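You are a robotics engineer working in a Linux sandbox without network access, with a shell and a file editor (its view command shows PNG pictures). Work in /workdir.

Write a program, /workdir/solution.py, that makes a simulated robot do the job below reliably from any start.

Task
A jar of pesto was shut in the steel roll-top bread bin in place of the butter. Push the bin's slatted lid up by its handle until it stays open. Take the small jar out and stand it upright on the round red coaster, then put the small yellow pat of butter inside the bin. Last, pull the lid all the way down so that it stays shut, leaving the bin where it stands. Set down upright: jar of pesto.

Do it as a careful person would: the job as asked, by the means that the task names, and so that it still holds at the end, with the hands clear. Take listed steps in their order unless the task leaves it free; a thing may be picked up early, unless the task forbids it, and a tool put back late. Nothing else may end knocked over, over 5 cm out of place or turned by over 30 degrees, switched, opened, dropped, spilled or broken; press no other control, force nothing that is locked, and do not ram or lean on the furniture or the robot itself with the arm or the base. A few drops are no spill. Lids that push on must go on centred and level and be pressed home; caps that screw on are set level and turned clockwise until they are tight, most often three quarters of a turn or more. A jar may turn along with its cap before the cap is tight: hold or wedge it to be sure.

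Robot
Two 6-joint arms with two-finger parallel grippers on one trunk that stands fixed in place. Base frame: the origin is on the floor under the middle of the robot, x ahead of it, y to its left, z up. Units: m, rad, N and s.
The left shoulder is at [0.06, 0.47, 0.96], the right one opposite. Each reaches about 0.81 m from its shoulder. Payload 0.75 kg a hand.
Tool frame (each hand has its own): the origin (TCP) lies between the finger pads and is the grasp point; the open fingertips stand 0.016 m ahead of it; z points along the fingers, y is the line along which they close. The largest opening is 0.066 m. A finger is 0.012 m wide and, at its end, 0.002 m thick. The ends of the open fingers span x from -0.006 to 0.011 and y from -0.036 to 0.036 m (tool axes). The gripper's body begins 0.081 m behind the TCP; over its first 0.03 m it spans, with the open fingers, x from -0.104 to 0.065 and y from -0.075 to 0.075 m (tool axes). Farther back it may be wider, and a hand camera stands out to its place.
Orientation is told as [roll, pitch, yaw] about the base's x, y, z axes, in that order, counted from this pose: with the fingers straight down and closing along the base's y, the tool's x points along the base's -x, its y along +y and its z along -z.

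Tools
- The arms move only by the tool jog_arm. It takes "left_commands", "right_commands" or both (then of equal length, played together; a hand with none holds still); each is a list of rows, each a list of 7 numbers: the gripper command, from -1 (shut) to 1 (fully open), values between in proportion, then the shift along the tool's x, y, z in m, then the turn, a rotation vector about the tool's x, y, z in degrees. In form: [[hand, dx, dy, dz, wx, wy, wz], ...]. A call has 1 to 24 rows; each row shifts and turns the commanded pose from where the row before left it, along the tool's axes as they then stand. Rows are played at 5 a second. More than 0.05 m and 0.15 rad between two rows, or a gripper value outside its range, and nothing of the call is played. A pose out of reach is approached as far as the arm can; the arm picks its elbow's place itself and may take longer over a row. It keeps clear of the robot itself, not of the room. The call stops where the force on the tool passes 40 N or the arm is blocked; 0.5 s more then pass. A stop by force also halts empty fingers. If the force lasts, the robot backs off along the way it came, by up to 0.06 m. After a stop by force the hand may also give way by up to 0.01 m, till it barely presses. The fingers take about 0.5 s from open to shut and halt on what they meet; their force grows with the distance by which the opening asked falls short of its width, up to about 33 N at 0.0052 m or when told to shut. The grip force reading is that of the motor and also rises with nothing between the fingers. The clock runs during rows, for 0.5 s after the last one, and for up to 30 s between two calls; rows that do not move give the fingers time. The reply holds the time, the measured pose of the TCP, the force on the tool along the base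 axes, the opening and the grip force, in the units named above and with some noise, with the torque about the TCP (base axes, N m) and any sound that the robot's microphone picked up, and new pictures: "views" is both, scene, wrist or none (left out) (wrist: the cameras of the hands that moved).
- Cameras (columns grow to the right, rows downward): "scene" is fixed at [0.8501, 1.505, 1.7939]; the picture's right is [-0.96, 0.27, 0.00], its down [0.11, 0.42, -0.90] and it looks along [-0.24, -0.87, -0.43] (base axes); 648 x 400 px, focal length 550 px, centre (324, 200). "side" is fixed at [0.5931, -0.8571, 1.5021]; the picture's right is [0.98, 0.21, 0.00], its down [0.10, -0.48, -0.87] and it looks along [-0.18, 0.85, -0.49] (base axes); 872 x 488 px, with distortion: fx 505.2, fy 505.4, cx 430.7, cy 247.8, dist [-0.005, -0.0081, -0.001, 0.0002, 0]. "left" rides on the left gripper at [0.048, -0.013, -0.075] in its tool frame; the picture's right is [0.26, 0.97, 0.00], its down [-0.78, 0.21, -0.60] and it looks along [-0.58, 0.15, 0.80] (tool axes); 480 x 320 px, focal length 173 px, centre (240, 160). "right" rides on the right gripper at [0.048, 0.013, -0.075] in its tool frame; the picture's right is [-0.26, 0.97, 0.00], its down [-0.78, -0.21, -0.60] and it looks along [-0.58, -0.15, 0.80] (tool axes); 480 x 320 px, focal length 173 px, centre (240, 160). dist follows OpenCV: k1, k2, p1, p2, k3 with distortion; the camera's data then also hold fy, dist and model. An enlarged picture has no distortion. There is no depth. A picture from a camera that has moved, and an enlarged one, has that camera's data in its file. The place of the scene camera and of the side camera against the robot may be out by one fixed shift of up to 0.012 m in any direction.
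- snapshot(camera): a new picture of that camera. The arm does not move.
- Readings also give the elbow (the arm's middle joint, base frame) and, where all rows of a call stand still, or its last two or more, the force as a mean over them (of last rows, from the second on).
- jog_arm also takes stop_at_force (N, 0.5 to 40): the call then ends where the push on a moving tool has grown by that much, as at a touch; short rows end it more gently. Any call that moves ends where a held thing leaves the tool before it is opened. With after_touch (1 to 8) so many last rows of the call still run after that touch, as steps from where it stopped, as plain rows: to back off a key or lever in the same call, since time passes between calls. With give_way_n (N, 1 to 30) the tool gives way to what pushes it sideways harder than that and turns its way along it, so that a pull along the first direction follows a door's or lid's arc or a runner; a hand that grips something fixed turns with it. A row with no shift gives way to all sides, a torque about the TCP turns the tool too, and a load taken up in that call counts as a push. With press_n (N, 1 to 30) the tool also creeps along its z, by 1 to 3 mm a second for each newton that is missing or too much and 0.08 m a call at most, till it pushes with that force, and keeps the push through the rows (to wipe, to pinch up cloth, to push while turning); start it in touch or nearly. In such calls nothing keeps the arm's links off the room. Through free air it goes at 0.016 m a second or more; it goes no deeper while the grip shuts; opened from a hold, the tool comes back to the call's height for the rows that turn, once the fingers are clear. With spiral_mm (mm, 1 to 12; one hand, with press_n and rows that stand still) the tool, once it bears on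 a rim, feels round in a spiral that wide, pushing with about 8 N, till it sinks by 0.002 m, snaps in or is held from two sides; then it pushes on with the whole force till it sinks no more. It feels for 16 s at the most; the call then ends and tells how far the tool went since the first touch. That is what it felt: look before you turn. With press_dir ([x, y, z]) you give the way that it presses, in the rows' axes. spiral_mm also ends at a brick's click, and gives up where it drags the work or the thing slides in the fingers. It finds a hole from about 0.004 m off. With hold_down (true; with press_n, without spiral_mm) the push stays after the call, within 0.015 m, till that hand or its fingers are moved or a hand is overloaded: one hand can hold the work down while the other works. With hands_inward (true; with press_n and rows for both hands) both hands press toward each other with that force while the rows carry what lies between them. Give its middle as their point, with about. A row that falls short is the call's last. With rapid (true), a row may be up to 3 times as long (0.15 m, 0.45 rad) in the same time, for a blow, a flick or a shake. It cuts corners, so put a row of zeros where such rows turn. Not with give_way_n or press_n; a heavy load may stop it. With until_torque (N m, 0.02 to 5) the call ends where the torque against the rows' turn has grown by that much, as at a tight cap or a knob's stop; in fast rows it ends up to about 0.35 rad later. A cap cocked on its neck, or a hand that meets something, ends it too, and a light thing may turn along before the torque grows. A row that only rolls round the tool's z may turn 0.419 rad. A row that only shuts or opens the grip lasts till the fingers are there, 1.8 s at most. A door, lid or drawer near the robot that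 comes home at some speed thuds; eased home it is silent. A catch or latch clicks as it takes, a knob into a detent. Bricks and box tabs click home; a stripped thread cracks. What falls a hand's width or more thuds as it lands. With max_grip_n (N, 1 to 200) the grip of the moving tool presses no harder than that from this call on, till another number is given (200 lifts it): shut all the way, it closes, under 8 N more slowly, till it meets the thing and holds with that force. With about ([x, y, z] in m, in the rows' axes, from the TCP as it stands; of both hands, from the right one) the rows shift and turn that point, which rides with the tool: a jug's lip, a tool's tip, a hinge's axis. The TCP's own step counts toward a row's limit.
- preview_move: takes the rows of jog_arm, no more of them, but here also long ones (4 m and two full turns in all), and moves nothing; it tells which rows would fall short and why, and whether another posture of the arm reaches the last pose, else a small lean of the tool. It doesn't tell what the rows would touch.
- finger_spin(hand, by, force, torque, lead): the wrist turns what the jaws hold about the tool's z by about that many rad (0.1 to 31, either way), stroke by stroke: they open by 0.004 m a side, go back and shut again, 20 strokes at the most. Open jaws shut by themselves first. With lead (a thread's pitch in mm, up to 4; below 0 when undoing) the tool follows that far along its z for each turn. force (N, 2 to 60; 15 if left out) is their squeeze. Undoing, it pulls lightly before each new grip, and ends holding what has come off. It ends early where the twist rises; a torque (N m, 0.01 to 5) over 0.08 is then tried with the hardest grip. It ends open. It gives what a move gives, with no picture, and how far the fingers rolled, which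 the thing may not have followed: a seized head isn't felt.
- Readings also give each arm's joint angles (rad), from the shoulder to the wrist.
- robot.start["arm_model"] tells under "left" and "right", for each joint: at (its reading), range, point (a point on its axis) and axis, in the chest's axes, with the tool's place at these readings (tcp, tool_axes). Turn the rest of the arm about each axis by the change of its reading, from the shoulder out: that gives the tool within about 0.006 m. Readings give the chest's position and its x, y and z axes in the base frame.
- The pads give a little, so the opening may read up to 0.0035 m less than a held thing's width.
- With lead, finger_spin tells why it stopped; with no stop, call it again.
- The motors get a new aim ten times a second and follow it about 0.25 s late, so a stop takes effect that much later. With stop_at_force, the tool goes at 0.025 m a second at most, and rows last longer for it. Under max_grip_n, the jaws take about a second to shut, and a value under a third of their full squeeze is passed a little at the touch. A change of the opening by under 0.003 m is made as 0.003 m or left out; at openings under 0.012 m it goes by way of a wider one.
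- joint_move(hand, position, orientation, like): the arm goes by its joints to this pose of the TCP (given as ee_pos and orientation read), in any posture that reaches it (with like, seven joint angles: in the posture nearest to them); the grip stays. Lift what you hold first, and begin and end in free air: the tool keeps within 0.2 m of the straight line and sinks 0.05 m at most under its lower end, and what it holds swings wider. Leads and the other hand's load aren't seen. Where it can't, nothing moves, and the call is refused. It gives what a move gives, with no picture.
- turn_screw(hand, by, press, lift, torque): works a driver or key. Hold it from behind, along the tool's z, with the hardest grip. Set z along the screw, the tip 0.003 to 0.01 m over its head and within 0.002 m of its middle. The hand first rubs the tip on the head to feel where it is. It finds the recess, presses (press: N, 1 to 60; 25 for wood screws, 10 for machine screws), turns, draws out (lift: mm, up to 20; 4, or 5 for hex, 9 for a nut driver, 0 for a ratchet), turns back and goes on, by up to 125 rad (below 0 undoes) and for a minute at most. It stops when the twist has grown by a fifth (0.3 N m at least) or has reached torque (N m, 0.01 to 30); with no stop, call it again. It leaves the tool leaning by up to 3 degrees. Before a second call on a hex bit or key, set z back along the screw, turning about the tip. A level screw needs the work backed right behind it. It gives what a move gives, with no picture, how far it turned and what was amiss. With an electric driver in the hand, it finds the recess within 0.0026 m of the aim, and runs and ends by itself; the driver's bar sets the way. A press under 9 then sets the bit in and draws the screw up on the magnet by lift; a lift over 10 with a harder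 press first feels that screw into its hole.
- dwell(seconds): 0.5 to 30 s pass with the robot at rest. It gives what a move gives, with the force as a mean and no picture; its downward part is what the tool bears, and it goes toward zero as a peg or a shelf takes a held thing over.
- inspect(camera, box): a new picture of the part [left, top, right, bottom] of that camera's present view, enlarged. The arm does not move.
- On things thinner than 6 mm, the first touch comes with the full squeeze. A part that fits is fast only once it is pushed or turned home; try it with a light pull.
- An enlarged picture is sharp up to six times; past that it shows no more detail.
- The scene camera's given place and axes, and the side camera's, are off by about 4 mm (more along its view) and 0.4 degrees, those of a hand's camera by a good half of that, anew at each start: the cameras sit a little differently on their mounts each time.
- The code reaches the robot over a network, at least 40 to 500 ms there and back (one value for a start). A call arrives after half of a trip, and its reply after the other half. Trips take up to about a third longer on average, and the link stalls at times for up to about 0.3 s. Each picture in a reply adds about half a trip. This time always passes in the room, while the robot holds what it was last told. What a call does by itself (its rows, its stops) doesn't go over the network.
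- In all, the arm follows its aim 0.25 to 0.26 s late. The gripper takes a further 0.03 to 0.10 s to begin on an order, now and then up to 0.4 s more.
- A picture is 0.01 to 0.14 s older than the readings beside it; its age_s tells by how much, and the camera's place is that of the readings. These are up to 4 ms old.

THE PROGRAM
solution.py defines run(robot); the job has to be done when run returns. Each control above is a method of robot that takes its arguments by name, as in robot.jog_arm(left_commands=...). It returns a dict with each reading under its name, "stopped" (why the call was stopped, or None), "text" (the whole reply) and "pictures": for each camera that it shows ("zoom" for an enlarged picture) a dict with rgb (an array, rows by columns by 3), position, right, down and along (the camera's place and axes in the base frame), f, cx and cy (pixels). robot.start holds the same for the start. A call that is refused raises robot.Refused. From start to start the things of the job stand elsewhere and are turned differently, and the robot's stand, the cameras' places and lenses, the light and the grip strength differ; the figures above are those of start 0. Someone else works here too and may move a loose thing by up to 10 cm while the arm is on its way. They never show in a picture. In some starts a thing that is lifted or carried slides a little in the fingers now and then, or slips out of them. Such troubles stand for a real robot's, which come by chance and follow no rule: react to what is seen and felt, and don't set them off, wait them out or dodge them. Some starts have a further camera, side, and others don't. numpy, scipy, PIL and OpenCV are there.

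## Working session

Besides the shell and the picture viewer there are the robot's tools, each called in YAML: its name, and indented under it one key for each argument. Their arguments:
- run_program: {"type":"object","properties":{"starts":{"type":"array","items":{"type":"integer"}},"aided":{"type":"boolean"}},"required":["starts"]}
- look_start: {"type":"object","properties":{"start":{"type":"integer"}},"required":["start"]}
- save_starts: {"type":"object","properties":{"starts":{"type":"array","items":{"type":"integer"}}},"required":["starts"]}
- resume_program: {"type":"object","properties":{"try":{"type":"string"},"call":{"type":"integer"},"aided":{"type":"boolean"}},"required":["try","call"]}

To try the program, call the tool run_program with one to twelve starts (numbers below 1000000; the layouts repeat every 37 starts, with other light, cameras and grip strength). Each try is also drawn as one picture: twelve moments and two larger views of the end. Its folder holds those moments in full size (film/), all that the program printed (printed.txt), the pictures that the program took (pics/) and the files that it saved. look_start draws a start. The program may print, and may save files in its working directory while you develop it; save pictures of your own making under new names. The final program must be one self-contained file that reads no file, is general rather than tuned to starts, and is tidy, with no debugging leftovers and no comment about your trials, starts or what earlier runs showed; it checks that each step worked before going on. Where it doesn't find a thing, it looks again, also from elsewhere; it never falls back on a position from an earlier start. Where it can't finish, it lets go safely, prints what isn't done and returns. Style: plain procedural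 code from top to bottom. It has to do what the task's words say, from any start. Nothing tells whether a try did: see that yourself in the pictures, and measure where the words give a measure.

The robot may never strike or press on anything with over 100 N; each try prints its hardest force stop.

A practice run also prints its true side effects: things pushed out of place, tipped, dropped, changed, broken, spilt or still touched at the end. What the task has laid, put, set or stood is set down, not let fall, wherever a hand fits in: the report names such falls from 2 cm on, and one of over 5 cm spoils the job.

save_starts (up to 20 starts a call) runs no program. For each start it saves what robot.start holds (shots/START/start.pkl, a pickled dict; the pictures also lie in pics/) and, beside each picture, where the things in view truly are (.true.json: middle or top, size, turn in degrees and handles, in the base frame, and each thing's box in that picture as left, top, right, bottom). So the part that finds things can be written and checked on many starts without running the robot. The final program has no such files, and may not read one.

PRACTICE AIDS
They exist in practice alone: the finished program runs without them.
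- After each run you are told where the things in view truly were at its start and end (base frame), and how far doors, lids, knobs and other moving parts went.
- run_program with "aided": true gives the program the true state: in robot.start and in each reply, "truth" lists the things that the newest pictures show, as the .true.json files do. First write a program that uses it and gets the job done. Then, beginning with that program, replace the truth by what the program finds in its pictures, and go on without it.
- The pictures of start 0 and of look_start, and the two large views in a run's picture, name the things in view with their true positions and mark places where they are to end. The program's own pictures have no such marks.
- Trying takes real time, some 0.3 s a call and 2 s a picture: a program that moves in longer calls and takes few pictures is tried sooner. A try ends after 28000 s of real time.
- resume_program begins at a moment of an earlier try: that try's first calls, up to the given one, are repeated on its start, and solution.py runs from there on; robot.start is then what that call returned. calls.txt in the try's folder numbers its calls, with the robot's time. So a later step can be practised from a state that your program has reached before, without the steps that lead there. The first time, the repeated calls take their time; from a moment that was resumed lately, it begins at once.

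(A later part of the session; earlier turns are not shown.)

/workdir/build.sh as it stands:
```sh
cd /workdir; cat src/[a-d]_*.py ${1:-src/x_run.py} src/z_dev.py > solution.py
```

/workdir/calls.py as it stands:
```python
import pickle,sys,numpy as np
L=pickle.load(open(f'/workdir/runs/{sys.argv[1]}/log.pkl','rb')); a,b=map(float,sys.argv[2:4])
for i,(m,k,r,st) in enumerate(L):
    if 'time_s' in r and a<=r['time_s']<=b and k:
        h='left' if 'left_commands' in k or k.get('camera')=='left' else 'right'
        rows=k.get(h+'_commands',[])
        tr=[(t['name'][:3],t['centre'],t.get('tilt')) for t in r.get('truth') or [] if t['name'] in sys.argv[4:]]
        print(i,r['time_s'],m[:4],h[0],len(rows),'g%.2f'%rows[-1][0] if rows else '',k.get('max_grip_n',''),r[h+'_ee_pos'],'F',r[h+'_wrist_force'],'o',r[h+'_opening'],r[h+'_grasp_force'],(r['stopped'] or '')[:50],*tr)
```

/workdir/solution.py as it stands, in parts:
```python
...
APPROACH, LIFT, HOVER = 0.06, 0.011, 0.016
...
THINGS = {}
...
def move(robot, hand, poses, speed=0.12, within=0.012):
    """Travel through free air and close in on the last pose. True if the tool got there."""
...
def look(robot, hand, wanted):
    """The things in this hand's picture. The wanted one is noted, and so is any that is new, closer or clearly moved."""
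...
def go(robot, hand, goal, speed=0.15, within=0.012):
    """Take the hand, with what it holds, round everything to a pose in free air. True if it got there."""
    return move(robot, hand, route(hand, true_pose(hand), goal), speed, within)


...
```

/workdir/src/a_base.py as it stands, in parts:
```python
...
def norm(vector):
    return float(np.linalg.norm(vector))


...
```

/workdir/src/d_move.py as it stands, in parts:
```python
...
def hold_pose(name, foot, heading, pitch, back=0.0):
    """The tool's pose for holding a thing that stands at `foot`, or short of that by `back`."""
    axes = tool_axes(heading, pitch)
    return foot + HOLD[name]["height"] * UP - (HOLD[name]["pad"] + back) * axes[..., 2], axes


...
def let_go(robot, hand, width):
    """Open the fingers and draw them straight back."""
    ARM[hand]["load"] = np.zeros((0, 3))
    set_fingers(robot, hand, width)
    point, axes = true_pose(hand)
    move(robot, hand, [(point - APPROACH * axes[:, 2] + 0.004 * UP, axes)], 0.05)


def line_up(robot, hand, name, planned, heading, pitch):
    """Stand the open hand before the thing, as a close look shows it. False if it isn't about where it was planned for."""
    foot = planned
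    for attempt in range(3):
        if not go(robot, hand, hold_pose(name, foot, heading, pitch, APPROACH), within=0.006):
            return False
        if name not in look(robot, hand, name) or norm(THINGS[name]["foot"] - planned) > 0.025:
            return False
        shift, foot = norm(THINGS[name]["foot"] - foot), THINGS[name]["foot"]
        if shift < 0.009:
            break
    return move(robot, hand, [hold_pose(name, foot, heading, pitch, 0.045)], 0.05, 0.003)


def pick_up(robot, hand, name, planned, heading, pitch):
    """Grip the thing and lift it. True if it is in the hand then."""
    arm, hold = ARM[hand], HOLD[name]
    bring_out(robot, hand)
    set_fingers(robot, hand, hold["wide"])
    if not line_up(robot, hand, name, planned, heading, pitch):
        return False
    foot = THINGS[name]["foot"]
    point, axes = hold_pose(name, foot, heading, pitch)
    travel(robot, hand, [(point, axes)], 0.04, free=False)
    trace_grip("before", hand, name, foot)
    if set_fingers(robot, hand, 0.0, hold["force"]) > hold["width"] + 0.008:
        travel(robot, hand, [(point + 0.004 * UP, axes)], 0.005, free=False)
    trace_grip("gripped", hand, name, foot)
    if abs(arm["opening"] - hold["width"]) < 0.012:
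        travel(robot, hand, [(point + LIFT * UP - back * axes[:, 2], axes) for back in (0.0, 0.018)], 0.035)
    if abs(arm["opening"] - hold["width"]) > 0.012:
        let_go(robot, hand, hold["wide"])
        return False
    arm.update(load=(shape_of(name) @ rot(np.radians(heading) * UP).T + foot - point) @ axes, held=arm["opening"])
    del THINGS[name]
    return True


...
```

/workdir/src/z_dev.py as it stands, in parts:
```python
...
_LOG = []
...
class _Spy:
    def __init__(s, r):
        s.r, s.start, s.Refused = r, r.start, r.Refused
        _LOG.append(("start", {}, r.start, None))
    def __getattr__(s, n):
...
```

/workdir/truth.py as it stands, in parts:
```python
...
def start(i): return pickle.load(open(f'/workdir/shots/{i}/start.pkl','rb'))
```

```bash
cd /workdir && cat runs/01[46]_*/trace.txt | grep -o "gap [0-9].*" | sed 's/gap \([0-9]*\) (ends \([0-9]*\) \([0-9]*\)) elbow \([0-9.]*\) wrist \([0-9.]*\) roll \([0-9.]*\)/\1 \2 \3 \4 \5 \6/' | python3 -c "
import sys,numpy as np
np.set_printoptions(suppress=True)
X=np.loadtxt(sys.stdin); print(len(X)); print('gap pct',np.percentile(X[:,0],[0,1,5,25]))
print(X[X[:,0]<12]); print('elbow',np.sort(X[:,3])[:6],'wrist',np.sort(X[:,4])[:6],'roll',np.sort(X[:,5])[-6:])"; grep -B4 "no pick" runs/01[46]_*/trace.txt | grep "look\|no pick" | cut -c6-150
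```

```text
441
gap pct [ 0.  11.4 15.  22. ]
[[ 8.    8.   92.    1.38  0.59  1.04]
 [ 7.    7.   22.    1.19  0.73  1.27]
 [ 0.    0.   23.    1.9   0.66  1.53]
 [11.   31.   17.    0.97  0.47  0.83]
 [11.   29.   17.    0.91  0.65  1.33]]
elbow [0.8  0.82 0.83 0.83 0.83 0.84] wrist [0.3  0.33 0.35 0.38 0.39 0.4 ] roll [1.62 1.62 1.64 1.65 1.67 1.71]
014_start49/trace.txt:[135] !no pick
014_start60/trace.txt:[210] !no pick
014_start75/trace.txt-[97] look 35 left jar 0.42 d0.21 z2 [-0.005 -0.122] [ 8 -1] |
014_start75/trace.txt:[97] !no pick
014_start79/trace.txt-[124] look 52 right jar 0.43 d0.19 z3 [-0.045 -0.119] [14  6] |
014_start79/trace.txt:[124] !no pick
014_start93/trace.txt-[99] look 33 left jar 0.63 d0.15 z1 [-0.055 -0.018] [4 3] |
014_start93/trace.txt:[99] !no pick
016_start104/trace.txt-[88] look 35 right
016_start104/trace.txt:[88] !no pick
016_start105/trace.txt-[118] look 57 right jar 0.87 d0.33 z-1 [ 0.111 -0.275] [12 -1] | butter 0.97 d0.26 z0 [ 0.02  -0.287] [ 9 -2] | coaster 0.
016_start105/trace.txt-[122] look 60 right butter 0.80 d0.19 z-0 [ 0.002 -0.243] [ 15 -14] | coaster 0.82 d0.22 z5 [ 0.104 -0.284] [ 5 -7] |
016_start105/trace.txt:[122] !no pick
016_start76/trace.txt-[88] look 33 left jar 0.20 d0.23 z-5 [ 0.006 -0.139] [ 35 -11] |
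016_start76/trace.txt:[88] !no pick
```

```bash
cd /workdir && grep -l "gap 0 " runs/01[46]_*/trace.txt; grep -h -B8 -A8 "gap 0 " runs/01[46]_*/trace.txt | grep -v "known" | cut -c1-200; echo; grep -B9 -A5 "no pick" runs/014_start49/trace.txt | cut -c1-200; echo;  grep -B7 -A9 "no pick" runs/016_start104/trace.txt | cut -c1-200
```

```text
runs/014_start93/trace.txt
[80] clear 0.08330337859542054 0.08166437010509717 0.08324856343614953
[80] !leg jar left 1.3 [-9. 26.] [-25.  26.] [-0.076 -0.3  ]
[80] route right [-0.01  0.01 -0.03  0.1   0.03  0.01 -0.01 -0.03] gap 20 (ends 20 265) elbow 1.10 wrist 0.69 roll 0.24
[94] move right 0 [ 2.6  1.6 -1.3]
[94] route left [ 0.02 -0.03  0.01 -0.15 -0.   -0.01  0.02 -0.13] gap 26 (ends 101 26) elbow 1.58 wrist 0.66 roll 1.54
[99] move left 0 [0.3 2.  0.9]
[99] look 33 left jar 0.63 d0.15 z1 [-0.055 -0.018] [4 3] |
[99] !no pick
[99] route left [-0.04 -0.03  0.03  0.09 -0.05 -0.02  0.01  0.17] gap 0 (ends 0 23) elbow 1.90 wrist 0.66 roll 1.53
[104] move left 0 [ 2.5  1.5 -0.5]
[104] look 35 left jar 0.96 d0.25 z1 [-0.059 -0.021] [0 0] |
[104] clear 0.08330337859542054 0.08166437010509717 0.08324856343614953
[104] !leg jar left 1.3 [-8. 27.] [-25.  27.] [-0.076 -0.3  ]
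[104] route left [-0.02  0.    0.02  0.03 -0.03  0.    0.02  0.15] gap 21 (ends 21 26) elbow 1.98 wrist 0.59 roll 1.62
[117] move left 0 [ 0.6  1.4 -0.5]
[117] look 37 left jar 0.93 d0.15 z-0 [-0.058 -0.02 ] [1 1] |
[119] move left 0 [-0.7  2.1 -0.8]

[117] move right 0 [ 0.1  0.5 -0.5]
[117] look 50 right butter 0.97 d0.25 z-1 [-0.044 -0.421] [ 4 -1] | coaster 0.94 d0.32 z0 [-0.004 -0.306] [ 0 -3] |
[117] !leg butter right 0.4 [-4. 45.] [34. 37.] [-0.064 -0.053]
[122] move right 0 [-2.8 -0.5 -2.5]
[122] look 53 right butter 0.95 d0.16 z-0 [-0.042 -0.419] [6 1] | coaster 0.95 d0.21 z1 [-0.004 -0.302] [0 1] |
[124] move right 0 [-0.8 -0.7  0. ]
[126] grip before right butter opening 0.0555 tcp-foot [-5.5  0.2 20.4]
[131] grip gripped right butter opening 0.0 tcp-foot [-2.9  0.2 21.3]
[135] move right 0 [2.4 1.4 3.5]
[135] !no pick
[140] move right 0 [-1.   2.8 -2.5]
[140] look 61 right butter 0.96 d0.30 z-0 [ 0.02  -0.443] [3 0] | coaster 0.93 d0.32 z0 [-0.004 -0.306] [ 0 -3] |
[140] !leg butter right 0.4 [-6. 46.] [34. 37.] [-0.064 -0.052]
[144] move right 0 [ 0.5 -1.3  1.1]
[144] look 64 right butter 0.95 d0.16 z-1 [ 0.023 -0.441] [6 2] |

[76] route right [ 0.   -0.09 -0.02  0.13 -0.04 -0.04 -0.02  0.22] gap 18 (ends 23 93) elbow 1.27 wrist 0.68 roll 0.18
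[82] move right 0 [0.2 2.2 1.7]
[82] look 33 right coaster 0.95 d0.25 z4 [ 0.058 -0.29 ] [4 2] |
[82] !leg jar right 0.4 [23. 30.] [60. 30.] [ 0.058 -0.288]
[82] route right [-0.04 -0.02  0.09 -0.09 -0.05 -0.05  0.12 -0.08] gap 22 (ends 91 24) elbow 1.21 wrist 0.69 roll 1.07
[88] move right 0 [ 1.  -3.  -0.6]
[88] look 35 right
[88] !no pick
[91] move right 0 [0.1 2.  0.6]
[91] look 37 right jar 0.45 d0.31 z0 [-0.022  0.008] [11  6] | coaster 0.60 d0.34 z0 [ 0.059 -0.291] [5 0] |
[94] move right 0 [-0.6 -1.2 -1.6]
[94] look 39 right jar 0.61 d0.38 z-0 [-0.03   0.003] [3 2] | butter 0.90 d0.38 z-5 [-0.055 -0.359] [ 6 -2] | coaster 0.98 d0.43 z-3 [ 0.058 -0.29 ] [4 1] |
[94] clear 0.07673965394737906 0.09176785455054975 0.07673965391609536
[94] !leg jar left 1.0 [-8. 36.] [-15.  36.] [-0.087 -0.08 ]
[94] route right [ 0.04  0.01 -0.01 -0.07  0.02 -0.   -0.01 -0.06] gap 60 (ends 62 246) elbow 1.07 wrist 1.22 roll 0.26
[106] move right 0 [ 0.5  1.  -2.6]
[106] route left [-0.03 -0.01  0.01 -0.08 -0.06  0.01  0.01 -0.12] gap 22 (ends 120 22) elbow 1.58 wrist 0.64 roll 1.12
```

```bash
cd /workdir && python3 calls.py 014_start49 120 140 "butter pat" | cut -c1-200; python3 - <<'E'
import pickle,glob,numpy as np
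for r in sorted(glob.glob('/workdir/runs/01[46]_*')):
    L=pickle.load(open(r+'/log.pkl','rb')); last={}; out=[]
    for i,(m,k,o,st) in enumerate(L):
        for t in o.get('truth') or []:
            n=t['name']
            if n in('cork coaster','butter pat','jar of pesto'):
                c=np.array(t['centre'])
                held=st and any(a['opening']<0.052 and a['opening']>0.015 and np.linalg.norm(a['read'][0]-c)<0.35 and a['grip']<-0.9 for a in st[0].values())
                if n in last and np.linalg.norm(c-last[n])>0.012 and not held and np.linalg.norm(c-last[n])<0.11: out.append((n[:4],round(o.get('time_s') or 0),m[:4],np.round((c-last[n])*1000).astype(int).tolist()))
                last[n]=c
    print(r[-12:],out)
E
```

```text
51 121.6 jog_ r 9 g0.70  [0.4817, -0.2651, 0.969] F [-9.2, -9.6, -1.5] o 0.0555 0.0  ('but', [0.533, -0.261, 0.917], 0)
53 123.8 jog_ r 3 g0.70  [0.4963, -0.2641, 0.961] F [-11.6, -7.0, 0.6] o 0.0555 0.1  ('but', [0.591, -0.275, 0.917], 0)
54 126.0 jog_ r 7 g0.70  [0.5291, -0.2668, 0.9292] F [-13.3, -6.6, 2.3] o 0.0555 0.1  ('but', [0.6, -0.277, 0.917], 0)
55 131.3 jog_ r 7 g-1.00 4 [0.5317, -0.2669, 0.9301] F [-5.9, -3.5, 1.6] o 0.0 16.1  ('but', [0.6, -0.277, 0.917], 0)
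56 133.0 jog_ r 3 g0.70 200 [0.5318, -0.2671, 0.9302] F [-3.7, -2.5, 2.0] o 0.0562 0.2  ('but', [0.6, -0.277, 0.917], 0)
57 135.4 jog_ r 8 g0.70  [0.4915, -0.2617, 0.9794] F [13.7, 7.8, -2.3] o 0.0562 0.0  ('but', [0.6, -0.277, 0.917], 0)
58 137.0 jog_ r 3 g1.00 200 [0.4904, -0.2629, 0.9787] F [7.6, 4.3, -4.4] o 0.0659 0.0  ('but', [0.6, -0.277, 0.917], 0)
59 139.5 jog_ r 9 g1.00  [0.4418, -0.2992, 1.0518] F [-0.2, 1.9, -8.7] o 0.0659 0.0  ('but', [0.6, -0.277, 0.917], 0)
/014_start48 []
/014_start49 [('butt', 124, 'jog_', [58, -14, 0])]
/014_start51 []
/014_start60 []
/014_start73 []
/014_start75 [('jar ', 97, 'jog_', [35, -50, 0])]
/014_start76 [('jar ', 146, 'jog_', [-65, 36, 0])]
/014_start79 [('jar ', 124, 'jog_', [33, -45, 0])]
/014_start82 []
/014_start85 []
/014_start93 [('jar ', 99, 'jog_', [-11, 49, 0])]
/014_start97 []
016_start101 []
016_start102 []
016_start103 []
016_start104 [('jar ', 88, 'jog_', [5, 73, 0])]
016_start105 [('butt', 122, 'jog_', [-19, 43, 0]), ('butt', 0, 'snap', [-6, 13, 0])]
016_start106 []
016_start107 []
016_start108 []
016_start109 []
/016_start60 []
/016_start73 []
/016_start76 [('jar ', 88, 'jog_', [20, -58, 0])]
```

```bash
cd /workdir && python3 - <<'E'
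p='src/d_move.py'; s=open(p).read()
a=s.index("def line_up("); b=s.index("def pick_up(")
s=s[:a]+'''def line_up(robot, hand, name, planned, heading, pitch):
    """Close in on the thing with the open hand, looking after each step. False if it isn't about where it was planned for."""
    foot, close = planned, False
    for attempt in range(4):
        pose = hold_pose(name, foot, heading, pitch, 0.045 if close else APPROACH)
        if not (move(robot, hand, [pose], 0.05, 0.003) if close else go(robot, hand, pose, within=0.006)):
            return False
        if name not in look(robot, hand, name) or norm(THINGS[name]["foot"] - planned) > 0.025:
            return False
        agrees, foot = norm(THINGS[name]["foot"] - foot) < 0.009, THINGS[name]["foot"]
        if agrees and close:
            return True
        close = agrees
    return False


'''+s[b:]
s=s.replace('''    if not line_up(robot, hand, name, planned, heading, pitch):
        return False
''','''    if not line_up(robot, hand, name, planned, heading, pitch):
        let_go(robot, hand, hold["wide"])
        return False
''')
open(p,'w').write(s)
p='src/z_dev.py'; s=open(p).read()
s=s.replace('''        _LOG.append(("start", {}, r.start, None))''','''        if NO_SIDE: s.start = dict(r.start, pictures={k: v for k, v in r.start["pictures"].items() if k != "side"})
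        _LOG.append(("start", {}, s.start, None))''')
s="NO_SIDE = True\n"+s
open(p,'w').write(s)
E
sh build.sh; python3 -c "import ast;ast.parse(open('/workdir/solution.py').read())"
```

```text
(no output)
```

run_program:
  starts: [110,111,115,117,121,125,126,129,131,132,133,135]
  aided: true

```text
start 110: the program ran to its end; ended at 270 s after 127 calls; force stops 0; side effects: none; picture: runs/018_start110/film.png
truly, at the start (base frame, m): bread bin lid middle [0.523, 0.1, 0.992], turned to -0.0 degrees (shut 0.0, open 105.0); jar of pesto middle [0.56, 0.03, 0.951], turned -90.0 degrees; cork coaster middle [0.561, -0.231, 0.912], turned 142.0 degrees; butter pat middle [0.665, -0.222, 0.917], turned -172.0 degrees
truly, at the end (base frame, m): bread bin lid middle [0.522, 0.101, 0.992], turned to -0.0 degrees (shut 0.0, open 105.0); jar of pesto middle [0.562, -0.239, 0.95], turned -52.0 degrees; cork coaster middle [0.561, -0.231, 0.912], turned 142.0 degrees; butter pat middle [0.546, 0.004, 0.923], turned -169.0 degrees
truly, parts that move: bread bin lid turns from 0 (shut) to 105 (open) degrees: -0 at the start, -0 to 102.1 on the way, -0 at the end; spring scale needle turns from 0 (shut) to 320 (open) degrees: -0 at the start, -0 to -0 on the way, -0 at the end; nut cracker lever turns from 0 (shut) to 80 (open) degrees: -0 at the start, -0 to -0 on the way, -0 at the end; baking top drawer slides from 0 (shut) to 377 (open) mm: 0 at the start, 0 to 0 on the way, 0 at the end; spring scale pan slides from -2 (shut) to 22 (open) mm: -0 at the start, -0 to -0 on the way, -0 at the end; nut cracker ram slides from 0 (shut) to 35 (open) mm: -0 at the start, -0 to -0 on the way, -0 at the end; baking second drawer slides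 from 0 (shut) to 377 (open) mm: 0 at the start, 0 to 0 on the way, 0 at the end; salad spinner lid turns from 0 (shut) to 100 (open) degrees: -0 at the start, -0 to -0 on the way, -0 at the end
Done: the jar stands on the coaster, the butter is in the bin and the lid is shut.

start 111: the program ran to its end; ended at 230 s after 103 calls; force stops 0; side effects: none; picture: runs/018_start111/film.png
truly, at the start (base frame, m): bread bin lid middle [0.523, 0.1, 0.992], turned to -0.0 degrees (shut 0.0, open 105.0); jar of pesto middle [0.56, 0.03, 0.951], turned -90.0 degrees; cork coaster middle [0.694, -0.229, 0.912], turned 158.0 degrees; butter pat middle [0.692, -0.325, 0.917], turned 23.0 degrees
truly, at the end (base frame, m): bread bin lid middle [0.525, 0.099, 0.992], turned to -0.0 degrees (shut 0.0, open 105.0); jar of pesto middle [0.686, -0.227, 0.95], turned -111.0 degrees; cork coaster middle [0.694, -0.229, 0.912], turned 158.0 degrees; butter pat middle [0.539, 0.018, 0.923], turned 15.0 degrees
truly, parts that move: bread bin lid turns from 0 (shut) to 105 (open) degrees: -0 at the start, -0 to 103.2 on the way, -0 at the end; nut cracker lever turns from 0 (shut) to 80 (open) degrees: -0 at the start, -0 to -0 on the way, -0 at the end; spring scale pan slides from -2 (shut) to 22 (open) mm: -0 at the start, -0 to -0 on the way, -0 at the end; baking top drawer slides from 0 (shut) to 377 (open) mm: 0 at the start, 0 to 0 on the way, 0 at the end; nut cracker ram slides from 0 (shut) to 35 (open) mm: -0 at the start, -0 to -0 on the way, -0 at the end; baking second drawer slides from 0 (shut) to 377 (open) mm: 0 at the start, 0 to 0 on the way, 0 at the end; salad spinner crank turns from 0 (shut) to 360 (open) degrees: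 -0 at the start, -0 to -0 on the way, -0 at the end; salad spinner lid turns from 0 (shut) to 100 (open) degrees: -0 at the start, -0 to -0 on the way, -0 at the end
Done: the jar stands on the coaster, the butter is in the bin and the lid is shut.

start 115: the program ran to its end; ended at 234 s after 98 calls; force stops 0; side effects: none; picture: runs/018_start115/film.png
truly, at the start (base frame, m): bread bin lid middle [0.473, 0.05, 0.992], turned to -0.0 degrees (shut 0.0, open 105.0); jar of pesto middle [0.51, -0.02, 0.951], turned -90.0 degrees; cork coaster middle [0.643, -0.206, 0.912], turned -75.0 degrees; butter pat middle [0.545, -0.289, 0.917], turned -65.0 degrees
truly, at the end (base frame, m): bread bin lid middle [0.474, 0.049, 0.992], turned to -0.0 degrees (shut 0.0, open 105.0); jar of pesto middle [0.641, -0.21, 0.95], turned -52.0 degrees; cork coaster middle [0.643, -0.206, 0.912], turned -75.0 degrees; butter pat middle [0.496, -0.004, 0.923], turned -63.0 degrees
truly, parts that move: bread bin lid turns from 0 (shut) to 105 (open) degrees: -0 at the start, -0 to 101.5 on the way, -0 at the end; nut cracker lever turns from 0 (shut) to 80 (open) degrees: -0 at the start, -0 to -0 on the way, -0 at the end; spring scale pan slides from -2 (shut) to 22 (open) mm: -0 at the start, -0 to -0 on the way, -0 at the end; baking top drawer slides from 0 (shut) to 377 (open) mm: 0 at the start, 0 to 0 on the way, 0 at the end; nut cracker ram slides from 0 (shut) to 35 (open) mm: -0 at the start, -0 to -0 on the way, -0 at the end; baking second drawer slides from 0 (shut) to 377 (open) mm: 0 at the start, 0 to 0 on the way, 0 at the end; salad spinner lid turns from 0 (shut) to 100 (open) degrees: -0 at the start, -0 to -0 on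 the way, -0 at the end; salad spinner basket turns from 0 (shut) to 360 (open) degrees: 0 at the start, 0 to 0 on the way, 0 at the end
Done: the jar stands on the coaster, the butter is in the bin and the lid is shut.

start 117: the program ran to its end; ended at 225 s after 102 calls; force stops 0; side effects: none; picture: runs/018_start117/film.png
truly, at the start (base frame, m): bread bin lid middle [0.45, 0.038, 0.992], turned to -0.0 degrees (shut 0.0, open 105.0); jar of pesto middle [0.484, -0.034, 0.951], turned -92.0 degrees; cork coaster middle [0.506, -0.341, 0.912], turned -63.0 degrees; butter pat middle [0.452, -0.445, 0.917], turned 47.0 degrees
truly, at the end (base frame, m): bread bin lid middle [0.452, 0.036, 0.992], turned to -0.0 degrees (shut 0.0, open 105.0); jar of pesto middle [0.5, -0.35, 0.95], turned -58.0 degrees; cork coaster middle [0.506, -0.341, 0.912], turned -63.0 degrees; butter pat middle [0.48, -0.008, 0.923], turned 14.0 degrees
truly, parts that move: bread bin lid turns from 0 (shut) to 105 (open) degrees: -0 at the start, -0 to 101 on the way, -0 at the end; baking top drawer slides from 0 (shut) to 377 (open) mm: 0 at the start, 0 to 0 on the way, 0 at the end; spring scale pan slides from -2 (shut) to 22 (open) mm: -0 at the start, -0 to -0 on the way, -0 at the end; nut cracker lever turns from 0 (shut) to 80 (open) degrees: -0 at the start, -0 to -0 on the way, -0 at the end; nut cracker ram slides from 0 (shut) to 35 (open) mm: -0 at the start, -0 to -0 on the way, -0 at the end; salad spinner crank turns from 0 (shut) to 360 (open) degrees: -0 at the start, -0 to -0 on the way, -0 at the end; salad spinner lid turns from 0 (shut) to 100 (open) degrees: -0 at the start, -0 to -0 on the way, -0 at the end; butter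 churn lid turns from 0 (shut) to 115 (open) degrees: -0 at the start, -0 to -0 on the way, -0 at the end
Done: the jar stands on the coaster, the butter is in the bin and the lid is shut.

start 121: the program ran to its end; ended at 286 s after 128 calls; force stops 0; side effects: none; picture: runs/018_start121/film.png
truly, at the start (base frame, m): bread bin lid middle [0.473, 0.05, 0.992], turned to -0.0 degrees (shut 0.0, open 105.0); jar of pesto middle [0.51, -0.02, 0.951], turned -90.0 degrees; cork coaster middle [0.572, -0.217, 0.912], turned -59.0 degrees; butter pat middle [0.45, -0.269, 0.917], turned 58.0 degrees
truly, at the end (base frame, m): bread bin lid middle [0.472, 0.049, 0.992], turned to -0.0 degrees (shut 0.0, open 105.0); jar of pesto middle [0.574, -0.215, 0.95], turned -80.0 degrees; cork coaster middle [0.572, -0.217, 0.912], turned -59.0 degrees; butter pat middle [0.492, -0.002, 0.923], turned 25.0 degrees
truly, parts that move: bread bin lid turns from 0 (shut) to 105 (open) degrees: -0 at the start, -0 to 101.5 on the way, -0 at the end; spring scale needle turns from 0 (shut) to 320 (open) degrees: -0 at the start, -0 to -0 on the way, -0 at the end; nut cracker lever turns from 0 (shut) to 80 (open) degrees: -0 at the start, -0 to -0 on the way, -0 at the end; baking top drawer slides from 0 (shut) to 377 (open) mm: 0 at the start, 0 to 0 on the way, 0 at the end; spring scale pan slides from -2 (shut) to 22 (open) mm: -0 at the start, -0 to -0 on the way, -0 at the end; nut cracker ram slides from 0 (shut) to 35 (open) mm: -0 at the start, -0 to -0 on the way, -0 at the end; baking second drawer slides from 0 (shut) to 377 (open) mm: 0 at the start, 0 to 0 on the way, 0 at the end; salad spinner lid turns from 0 (shut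) to 100 (open) degrees: -0 at the start, -0 to -0 on the way, -0 at the end
[81] !no pick
Done: the jar stands on the coaster, the butter is in the bin and the lid is shut.

start 125: the program ran to its end; ended at 242 s after 104 calls; force stops 0; side effects: none; picture: runs/018_start125/film.png
truly, at the start (base frame, m): bread bin lid middle [0.473, 0.15, 0.992], turned to -0.0 degrees (shut 0.0, open 105.0); jar of pesto middle [0.51, 0.08, 0.951], turned -90.0 degrees; cork coaster middle [0.617, -0.217, 0.912], turned 108.0 degrees; butter pat middle [0.637, -0.374, 0.917], turned 35.0 degrees; pasta roller gap dial middle [0.552, -0.711, 0.985], turned to 0.0 degrees (shut 0.0, open 120.0)
truly, at the end (base frame, m): bread bin lid middle [0.473, 0.15, 0.992], turned to -0.0 degrees (shut 0.0, open 105.0); jar of pesto middle [0.61, -0.215, 0.95], turned -119.0 degrees; cork coaster middle [0.617, -0.217, 0.912], turned 108.0 degrees; butter pat middle [0.489, 0.05, 0.923], turned 14.0 degrees; pasta roller gap dial middle [0.552, -0.711, 0.985], turned to 0.0 degrees (shut 0.0, open 120.0)
truly, parts that move: bread bin lid turns from 0 (shut) to 105 (open) degrees: -0 at the start, -0 to 102.5 on the way, -0 at the end; pasta roller gap dial turns from 0 (shut) to 120 (open) degrees: 0 at the start, 0 to 0 on the way, 0 at the end; nut cracker lever turns from 0 (shut) to 80 (open) degrees: -0 at the start, -0 to -0 on the way, -0 at the end; baking top drawer slides from 0 (shut) to 377 (open) mm: 0 at the start, 0 to 0 on the way, 0 at the end; spring scale pan slides from -2 (shut) to 22 (open) mm: -0 at the start, -0 to -0 on the way, -0 at the end; nut cracker ram slides from 0 (shut) to 35 (open) mm: -0 at the start, -0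 to -0 on the way, -0 at the end; baking second drawer slides from 0 (shut) to 377 (open) mm: 0 at the start, 0 to 0 on the way, 0 at the end; salad spinner crank turns from 0 (shut) to 360 (open) degrees: -0 at the start, -0 to -0 on the way, -0 at the end
Done: the jar stands on the coaster, the butter is in the bin and the lid is shut.

start 126: the program ran to its end; ended at 224 s after 113 calls; force stops 0; side effects: none; picture: runs/018_start126/film.png
truly, at the start (base frame, m): bread bin lid middle [0.46, 0.049, 0.992], turned to -0.0 degrees (shut 0.0, open 105.0); jar of pesto middle [0.501, -0.019, 0.951], turned -86.0 degrees; cork coaster middle [0.638, -0.239, 0.912], turned -176.0 degrees; butter pat middle [0.501, -0.341, 0.917], turned 78.0 degrees
truly, at the end (base frame, m): bread bin lid middle [0.459, 0.046, 0.992], turned to -0.0 degrees (shut 0.0, open 105.0); jar of pesto middle [0.636, -0.243, 0.95], turned -54.0 degrees; cork coaster middle [0.638, -0.239, 0.912], turned -176.0 degrees; butter pat middle [0.485, 0.006, 0.923], turned 113.0 degrees
truly, parts that move: bread bin lid turns from 0 (shut) to 105 (open) degrees: -0 at the start, -0 to 101.7 on the way, -0 at the end; spring scale needle turns from 0 (shut) to 320 (open) degrees: -0 at the start, -0 to -0 on the way, -0 at the end; nut cracker lever turns from 0 (shut) to 80 (open) degrees: -0 at the start, -0 to -0 on the way, -0 at the end; baking top drawer slides from 0 (shut) to 377 (open) mm: 0 at the start, 0 to 0 on the way, 0 at the end; spring scale pan slides from -2 (shut) to 22 (open) mm: -0 at the start, -0 to -0 on the way, -0 at the end; nut cracker ram slides from 0 (shut) to 35 (open) mm: -0 at the start, -0 to -0 on the way, -0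 at the end; salad spinner crank turns from 0 (shut) to 360 (open) degrees: -0 at the start, -0 to -0 on the way, -0 at the end; salad spinner lid turns from 0 (shut) to 100 (open) degrees: -0 at the start, -0 to -0 on the way, -0 at the end
[120] !no pick
Done: the jar stands on the coaster, the butter is in the bin and the lid is shut.

start 129: the program ran to its end; ended at 222 s after 100 calls; force stops 0; side effects: none; picture: runs/018_start129/film.png
truly, at the start (base frame, m): bread bin lid middle [0.473, 0.15, 0.992], turned to -0.0 degrees (shut 0.0, open 105.0); jar of pesto middle [0.51, 0.08, 0.951], turned -90.0 degrees; cork coaster middle [0.579, -0.12, 0.912], turned -173.0 degrees; butter pat middle [0.555, -0.333, 0.917], turned 98.0 degrees; pasta roller gap dial middle [0.552, -0.711, 0.985], turned to 0.0 degrees (shut 0.0, open 120.0)
truly, at the end (base frame, m): bread bin lid middle [0.473, 0.148, 0.992], turned to -0.0 degrees (shut 0.0, open 105.0); jar of pesto middle [0.575, -0.129, 0.95], turned -40.0 degrees; cork coaster middle [0.579, -0.12, 0.912], turned -173.0 degrees; butter pat middle [0.487, 0.057, 0.923], turned 107.0 degrees; pasta roller gap dial middle [0.552, -0.711, 0.985], turned to 0.0 degrees (shut 0.0, open 120.0)
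truly, parts that move: bread bin lid turns from 0 (shut) to 105 (open) degrees: -0 at the start, -0 to 103.8 on the way, -0 at the end; pasta roller gap dial turns from 0 (shut) to 120 (open) degrees: 0 at the start, 0 to 0 on the way, 0 at the end; nut cracker lever turns from 0 (shut) to 80 (open) degrees: -0 at the start, -0 to -0 on the way, -0 at the end; spring scale pan slides from -2 (shut) to 22 (open) mm: -0 at the start, -0 to -0 on the way, -0 at the end; baking top drawer slides from 0 (shut) to 377 (open) mm: 0 at the start, 0 to 0 on the way, 0 at the end; nut cracker ram slides from 0 (shut) to 35 (open) mm: -0 at the start, -0 to -0 on the way, -0 at the end; baking second drawer slides from 0 (shut) to 377 (open) mm: 0 at the start, 0 to 0 on the way, 0 at the end; salad spinner crank turns from 0 (shut) to 360 (open) degrees: -0 at the start, -0 to -0 on the way, -0 at the end
Done: the jar stands on the coaster, the butter is in the bin and the lid is shut.

start 131: the program ran to its end; ended at 237 s after 103 calls; force stops 0; side effects: none; picture: runs/018_start131/film.png
truly, at the start (base frame, m): bread bin lid middle [0.473, 0.05, 0.992], turned to -0.0 degrees (shut 0.0, open 105.0); jar of pesto middle [0.51, -0.02, 0.951], turned -90.0 degrees; cork coaster middle [0.535, -0.31, 0.912], turned -68.0 degrees; butter pat middle [0.651, -0.32, 0.917], turned 156.0 degrees
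truly, at the end (base frame, m): bread bin lid middle [0.474, 0.049, 0.992], turned to -0.0 degrees (shut 0.0, open 105.0); jar of pesto middle [0.538, -0.305, 0.95], turned -51.0 degrees; cork coaster middle [0.536, -0.309, 0.912], turned -68.0 degrees; butter pat middle [0.498, 0.004, 0.923], turned 120.0 degrees
truly, parts that move: bread bin lid turns from 0 (shut) to 105 (open) degrees: -0 at the start, -0 to 101.6 on the way, -0 at the end; spring scale pan slides from -2 (shut) to 22 (open) mm: -0 at the start, -0 to -0 on the way, -0 at the end; nut cracker lever turns from 0 (shut) to 80 (open) degrees: -0 at the start, -0 to -0 on the way, -0 at the end; baking top drawer slides from 0 (shut) to 377 (open) mm: 0 at the start, 0 to 0 on the way, 0 at the end; nut cracker ram slides from 0 (shut) to 35 (open) mm: -0 at the start, -0 to -0 on the way, -0 at the end; baking second drawer slides from 0 (shut) to 377 (open) mm: 0 at the start, 0 to 0 on the way, 0 at the end; salad spinner crank turns from 0 (shut) to 360 (open) degrees: -0 at the start, -0 to -0 on the way, -0 at the end; salad spinner lid turns from 0 (shut) to 100 (open) degrees: -0 at the start, -0 to -0 on the way, -0 at the end
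Done: the jar stands on the coaster, the butter is in the bin and the lid is shut.

start 132: the program ran to its end; ended at 206 s after 97 calls; force stops 0; side effects: none; picture: runs/018_start132/film.png
truly, at the start (base frame, m): bread bin lid middle [0.473, 0.05, 0.992], turned to -0.0 degrees (shut 0.0, open 105.0); jar of pesto middle [0.51, -0.02, 0.951], turned -90.0 degrees; cork coaster middle [0.636, -0.259, 0.912], turned 100.0 degrees; butter pat middle [0.515, -0.262, 0.917], turned -163.0 degrees; bread bin top [0.555, 0.05, 0.916], turned -90.0 degrees
truly, at the end (base frame, m): bread bin lid middle [0.473, 0.049, 0.992], turned to -0.0 degrees (shut 0.0, open 105.0); jar of pesto middle [0.636, -0.263, 0.95], turned -53.0 degrees; cork coaster middle [0.636, -0.259, 0.912], turned 100.0 degrees; butter pat middle [0.496, -0.005, 0.923], turned -152.0 degrees; bread bin top [0.555, 0.049, 0.916], turned -90.0 degrees
truly, parts that move: bread bin lid turns from 0 (shut) to 105 (open) degrees: -0 at the start, -0 to 102.6 on the way, -0 at the end; nut cracker lever turns from 0 (shut) to 80 (open) degrees: -0 at the start, -0 to -0 on the way, -0 at the end; baking top drawer slides from 0 (shut) to 377 (open) mm: 0 at the start, 0 to 0 on the way, 0 at the end; spring scale pan slides from -2 (shut) to 22 (open) mm: -0 at the start, -0 to -0 on the way, -0 at the end; nut cracker ram slides from 0 (shut) to 35 (open) mm: -0 at the start, -0 to -0 on the way, -0 at the end; baking second drawer slides from 0 (shut) to 377 (open) mm: 0 at the start, 0 to 0 on the way, 0 at the end; salad spinner lid turns from 0 (shut) to 100 (open) degrees: -0 at the start, -0 to -0 on the way, -0 at the end; salad spinner basket turns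 from 0 (shut) to 360 (open) degrees: 0 at the start, 0 to 0 on the way, 0 at the end
Done: the jar stands on the coaster, the butter is in the bin and the lid is shut.

start 133: the program ran to its end; ended at 225 s after 96 calls; force stops 0; side effects: none; picture: runs/018_start133/film.png
truly, at the start (base frame, m): bread bin lid middle [0.461, 0.063, 0.992], turned to -0.0 degrees (shut 0.0, open 105.0); jar of pesto middle [0.491, -0.011, 0.951], turned -96.0 degrees; cork coaster middle [0.57, -0.22, 0.912], turned -124.0 degrees; butter pat middle [0.456, -0.231, 0.917], turned 0.0 degrees
truly, at the end (base frame, m): bread bin lid middle [0.462, 0.062, 0.992], turned to -0.0 degrees (shut 0.0, open 105.0); jar of pesto middle [0.567, -0.227, 0.95], turned -51.0 degrees; cork coaster middle [0.57, -0.22, 0.912], turned -125.0 degrees; butter pat middle [0.484, 0.027, 0.923], turned 37.0 degrees
truly, parts that move: bread bin lid turns from 0 (shut) to 105 (open) degrees: -0 at the start, -0 to 102.6 on the way, -0 at the end; baking top drawer slides from 0 (shut) to 377 (open) mm: 0 at the start, 0 to 0 on the way, 0 at the end; spring scale pan slides from -2 (shut) to 22 (open) mm: -0 at the start, -0 to -0 on the way, -0 at the end; nut cracker lever turns from 0 (shut) to 80 (open) degrees: -0 at the start, -0 to -0 on the way, -0 at the end; salad spinner lid turns from 0 (shut) to 100 (open) degrees: -0 at the start, -0 to -0 on the way, -0 at the end; salad spinner crank turns from 0 (shut) to 360 (open) degrees: -0 at the start, -0 to -0 on the way, -0 at the end; salad spinner basket turns from 0 (shut) to 360 (open) degrees: 0 at the start, 0 to 0 on the way, 0 at the end; butter churn lid turns from 0 (shut) to 115 (open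) degrees: -0 at the start, -0 to -0 on the way, -0 at the end
Done: the jar stands on the coaster, the butter is in the bin and the lid is shut.

start 135: the program ran to its end; ended at 249 s after 106 calls; force stops 0; side effects: none; picture: runs/018_start135/film.png
truly, at the start (base frame, m): bread bin lid middle [0.473, 0.15, 0.992], turned to -0.0 degrees (shut 0.0, open 105.0); jar of pesto middle [0.51, 0.08, 0.951], turned -90.0 degrees; cork coaster middle [0.55, -0.217, 0.912], turned 96.0 degrees; butter pat middle [0.594, -0.382, 0.917], turned -25.0 degrees; pasta roller gap dial middle [0.552, -0.711, 0.985], turned to 0.0 degrees (shut 0.0, open 120.0)
truly, at the end (base frame, m): bread bin lid middle [0.474, 0.149, 0.992], turned to -0.0 degrees (shut 0.0, open 105.0); jar of pesto middle [0.546, -0.224, 0.95], turned -58.0 degrees; cork coaster middle [0.55, -0.217, 0.912], turned 95.0 degrees; butter pat middle [0.491, 0.098, 0.923], turned 30.0 degrees; pasta roller gap dial middle [0.552, -0.711, 0.985], turned to 0.0 degrees (shut 0.0, open 120.0)
truly, parts that move: bread bin lid turns from 0 (shut) to 105 (open) degrees: -0 at the start, -0 to 103.1 on the way, -0 at the end; pasta roller gap dial turns from 0 (shut) to 120 (open) degrees: 0 at the start, 0 to 0 on the way, 0 at the end; nut cracker lever turns from 0 (shut) to 80 (open) degrees: -0 at the start, -0 to -0 on the way, -0 at the end; spring scale pan slides from -2 (shut) to 22 (open) mm: -0 at the start, -0 to -0 on the way, -0 at the end; baking top drawer slides from 0 (shut) to 377 (open) mm: 0 at the start, 0 to 0 on the way, 0 at the end; nut cracker ram slides from 0 (shut) to 35 (open) mm: -0 at the start, -0 to -0 on the way, -0 at the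 end; baking second drawer slides from 0 (shut) to 377 (open) mm: 0 at the start, 0 to 0 on the way, 0 at the end; salad spinner crank turns from 0 (shut) to 360 (open) degrees: -0 at the start, -0 to -0 on the way, -0 at the end
Done: the jar stands on the coaster, the butter is in the bin and the lid is shut.
```

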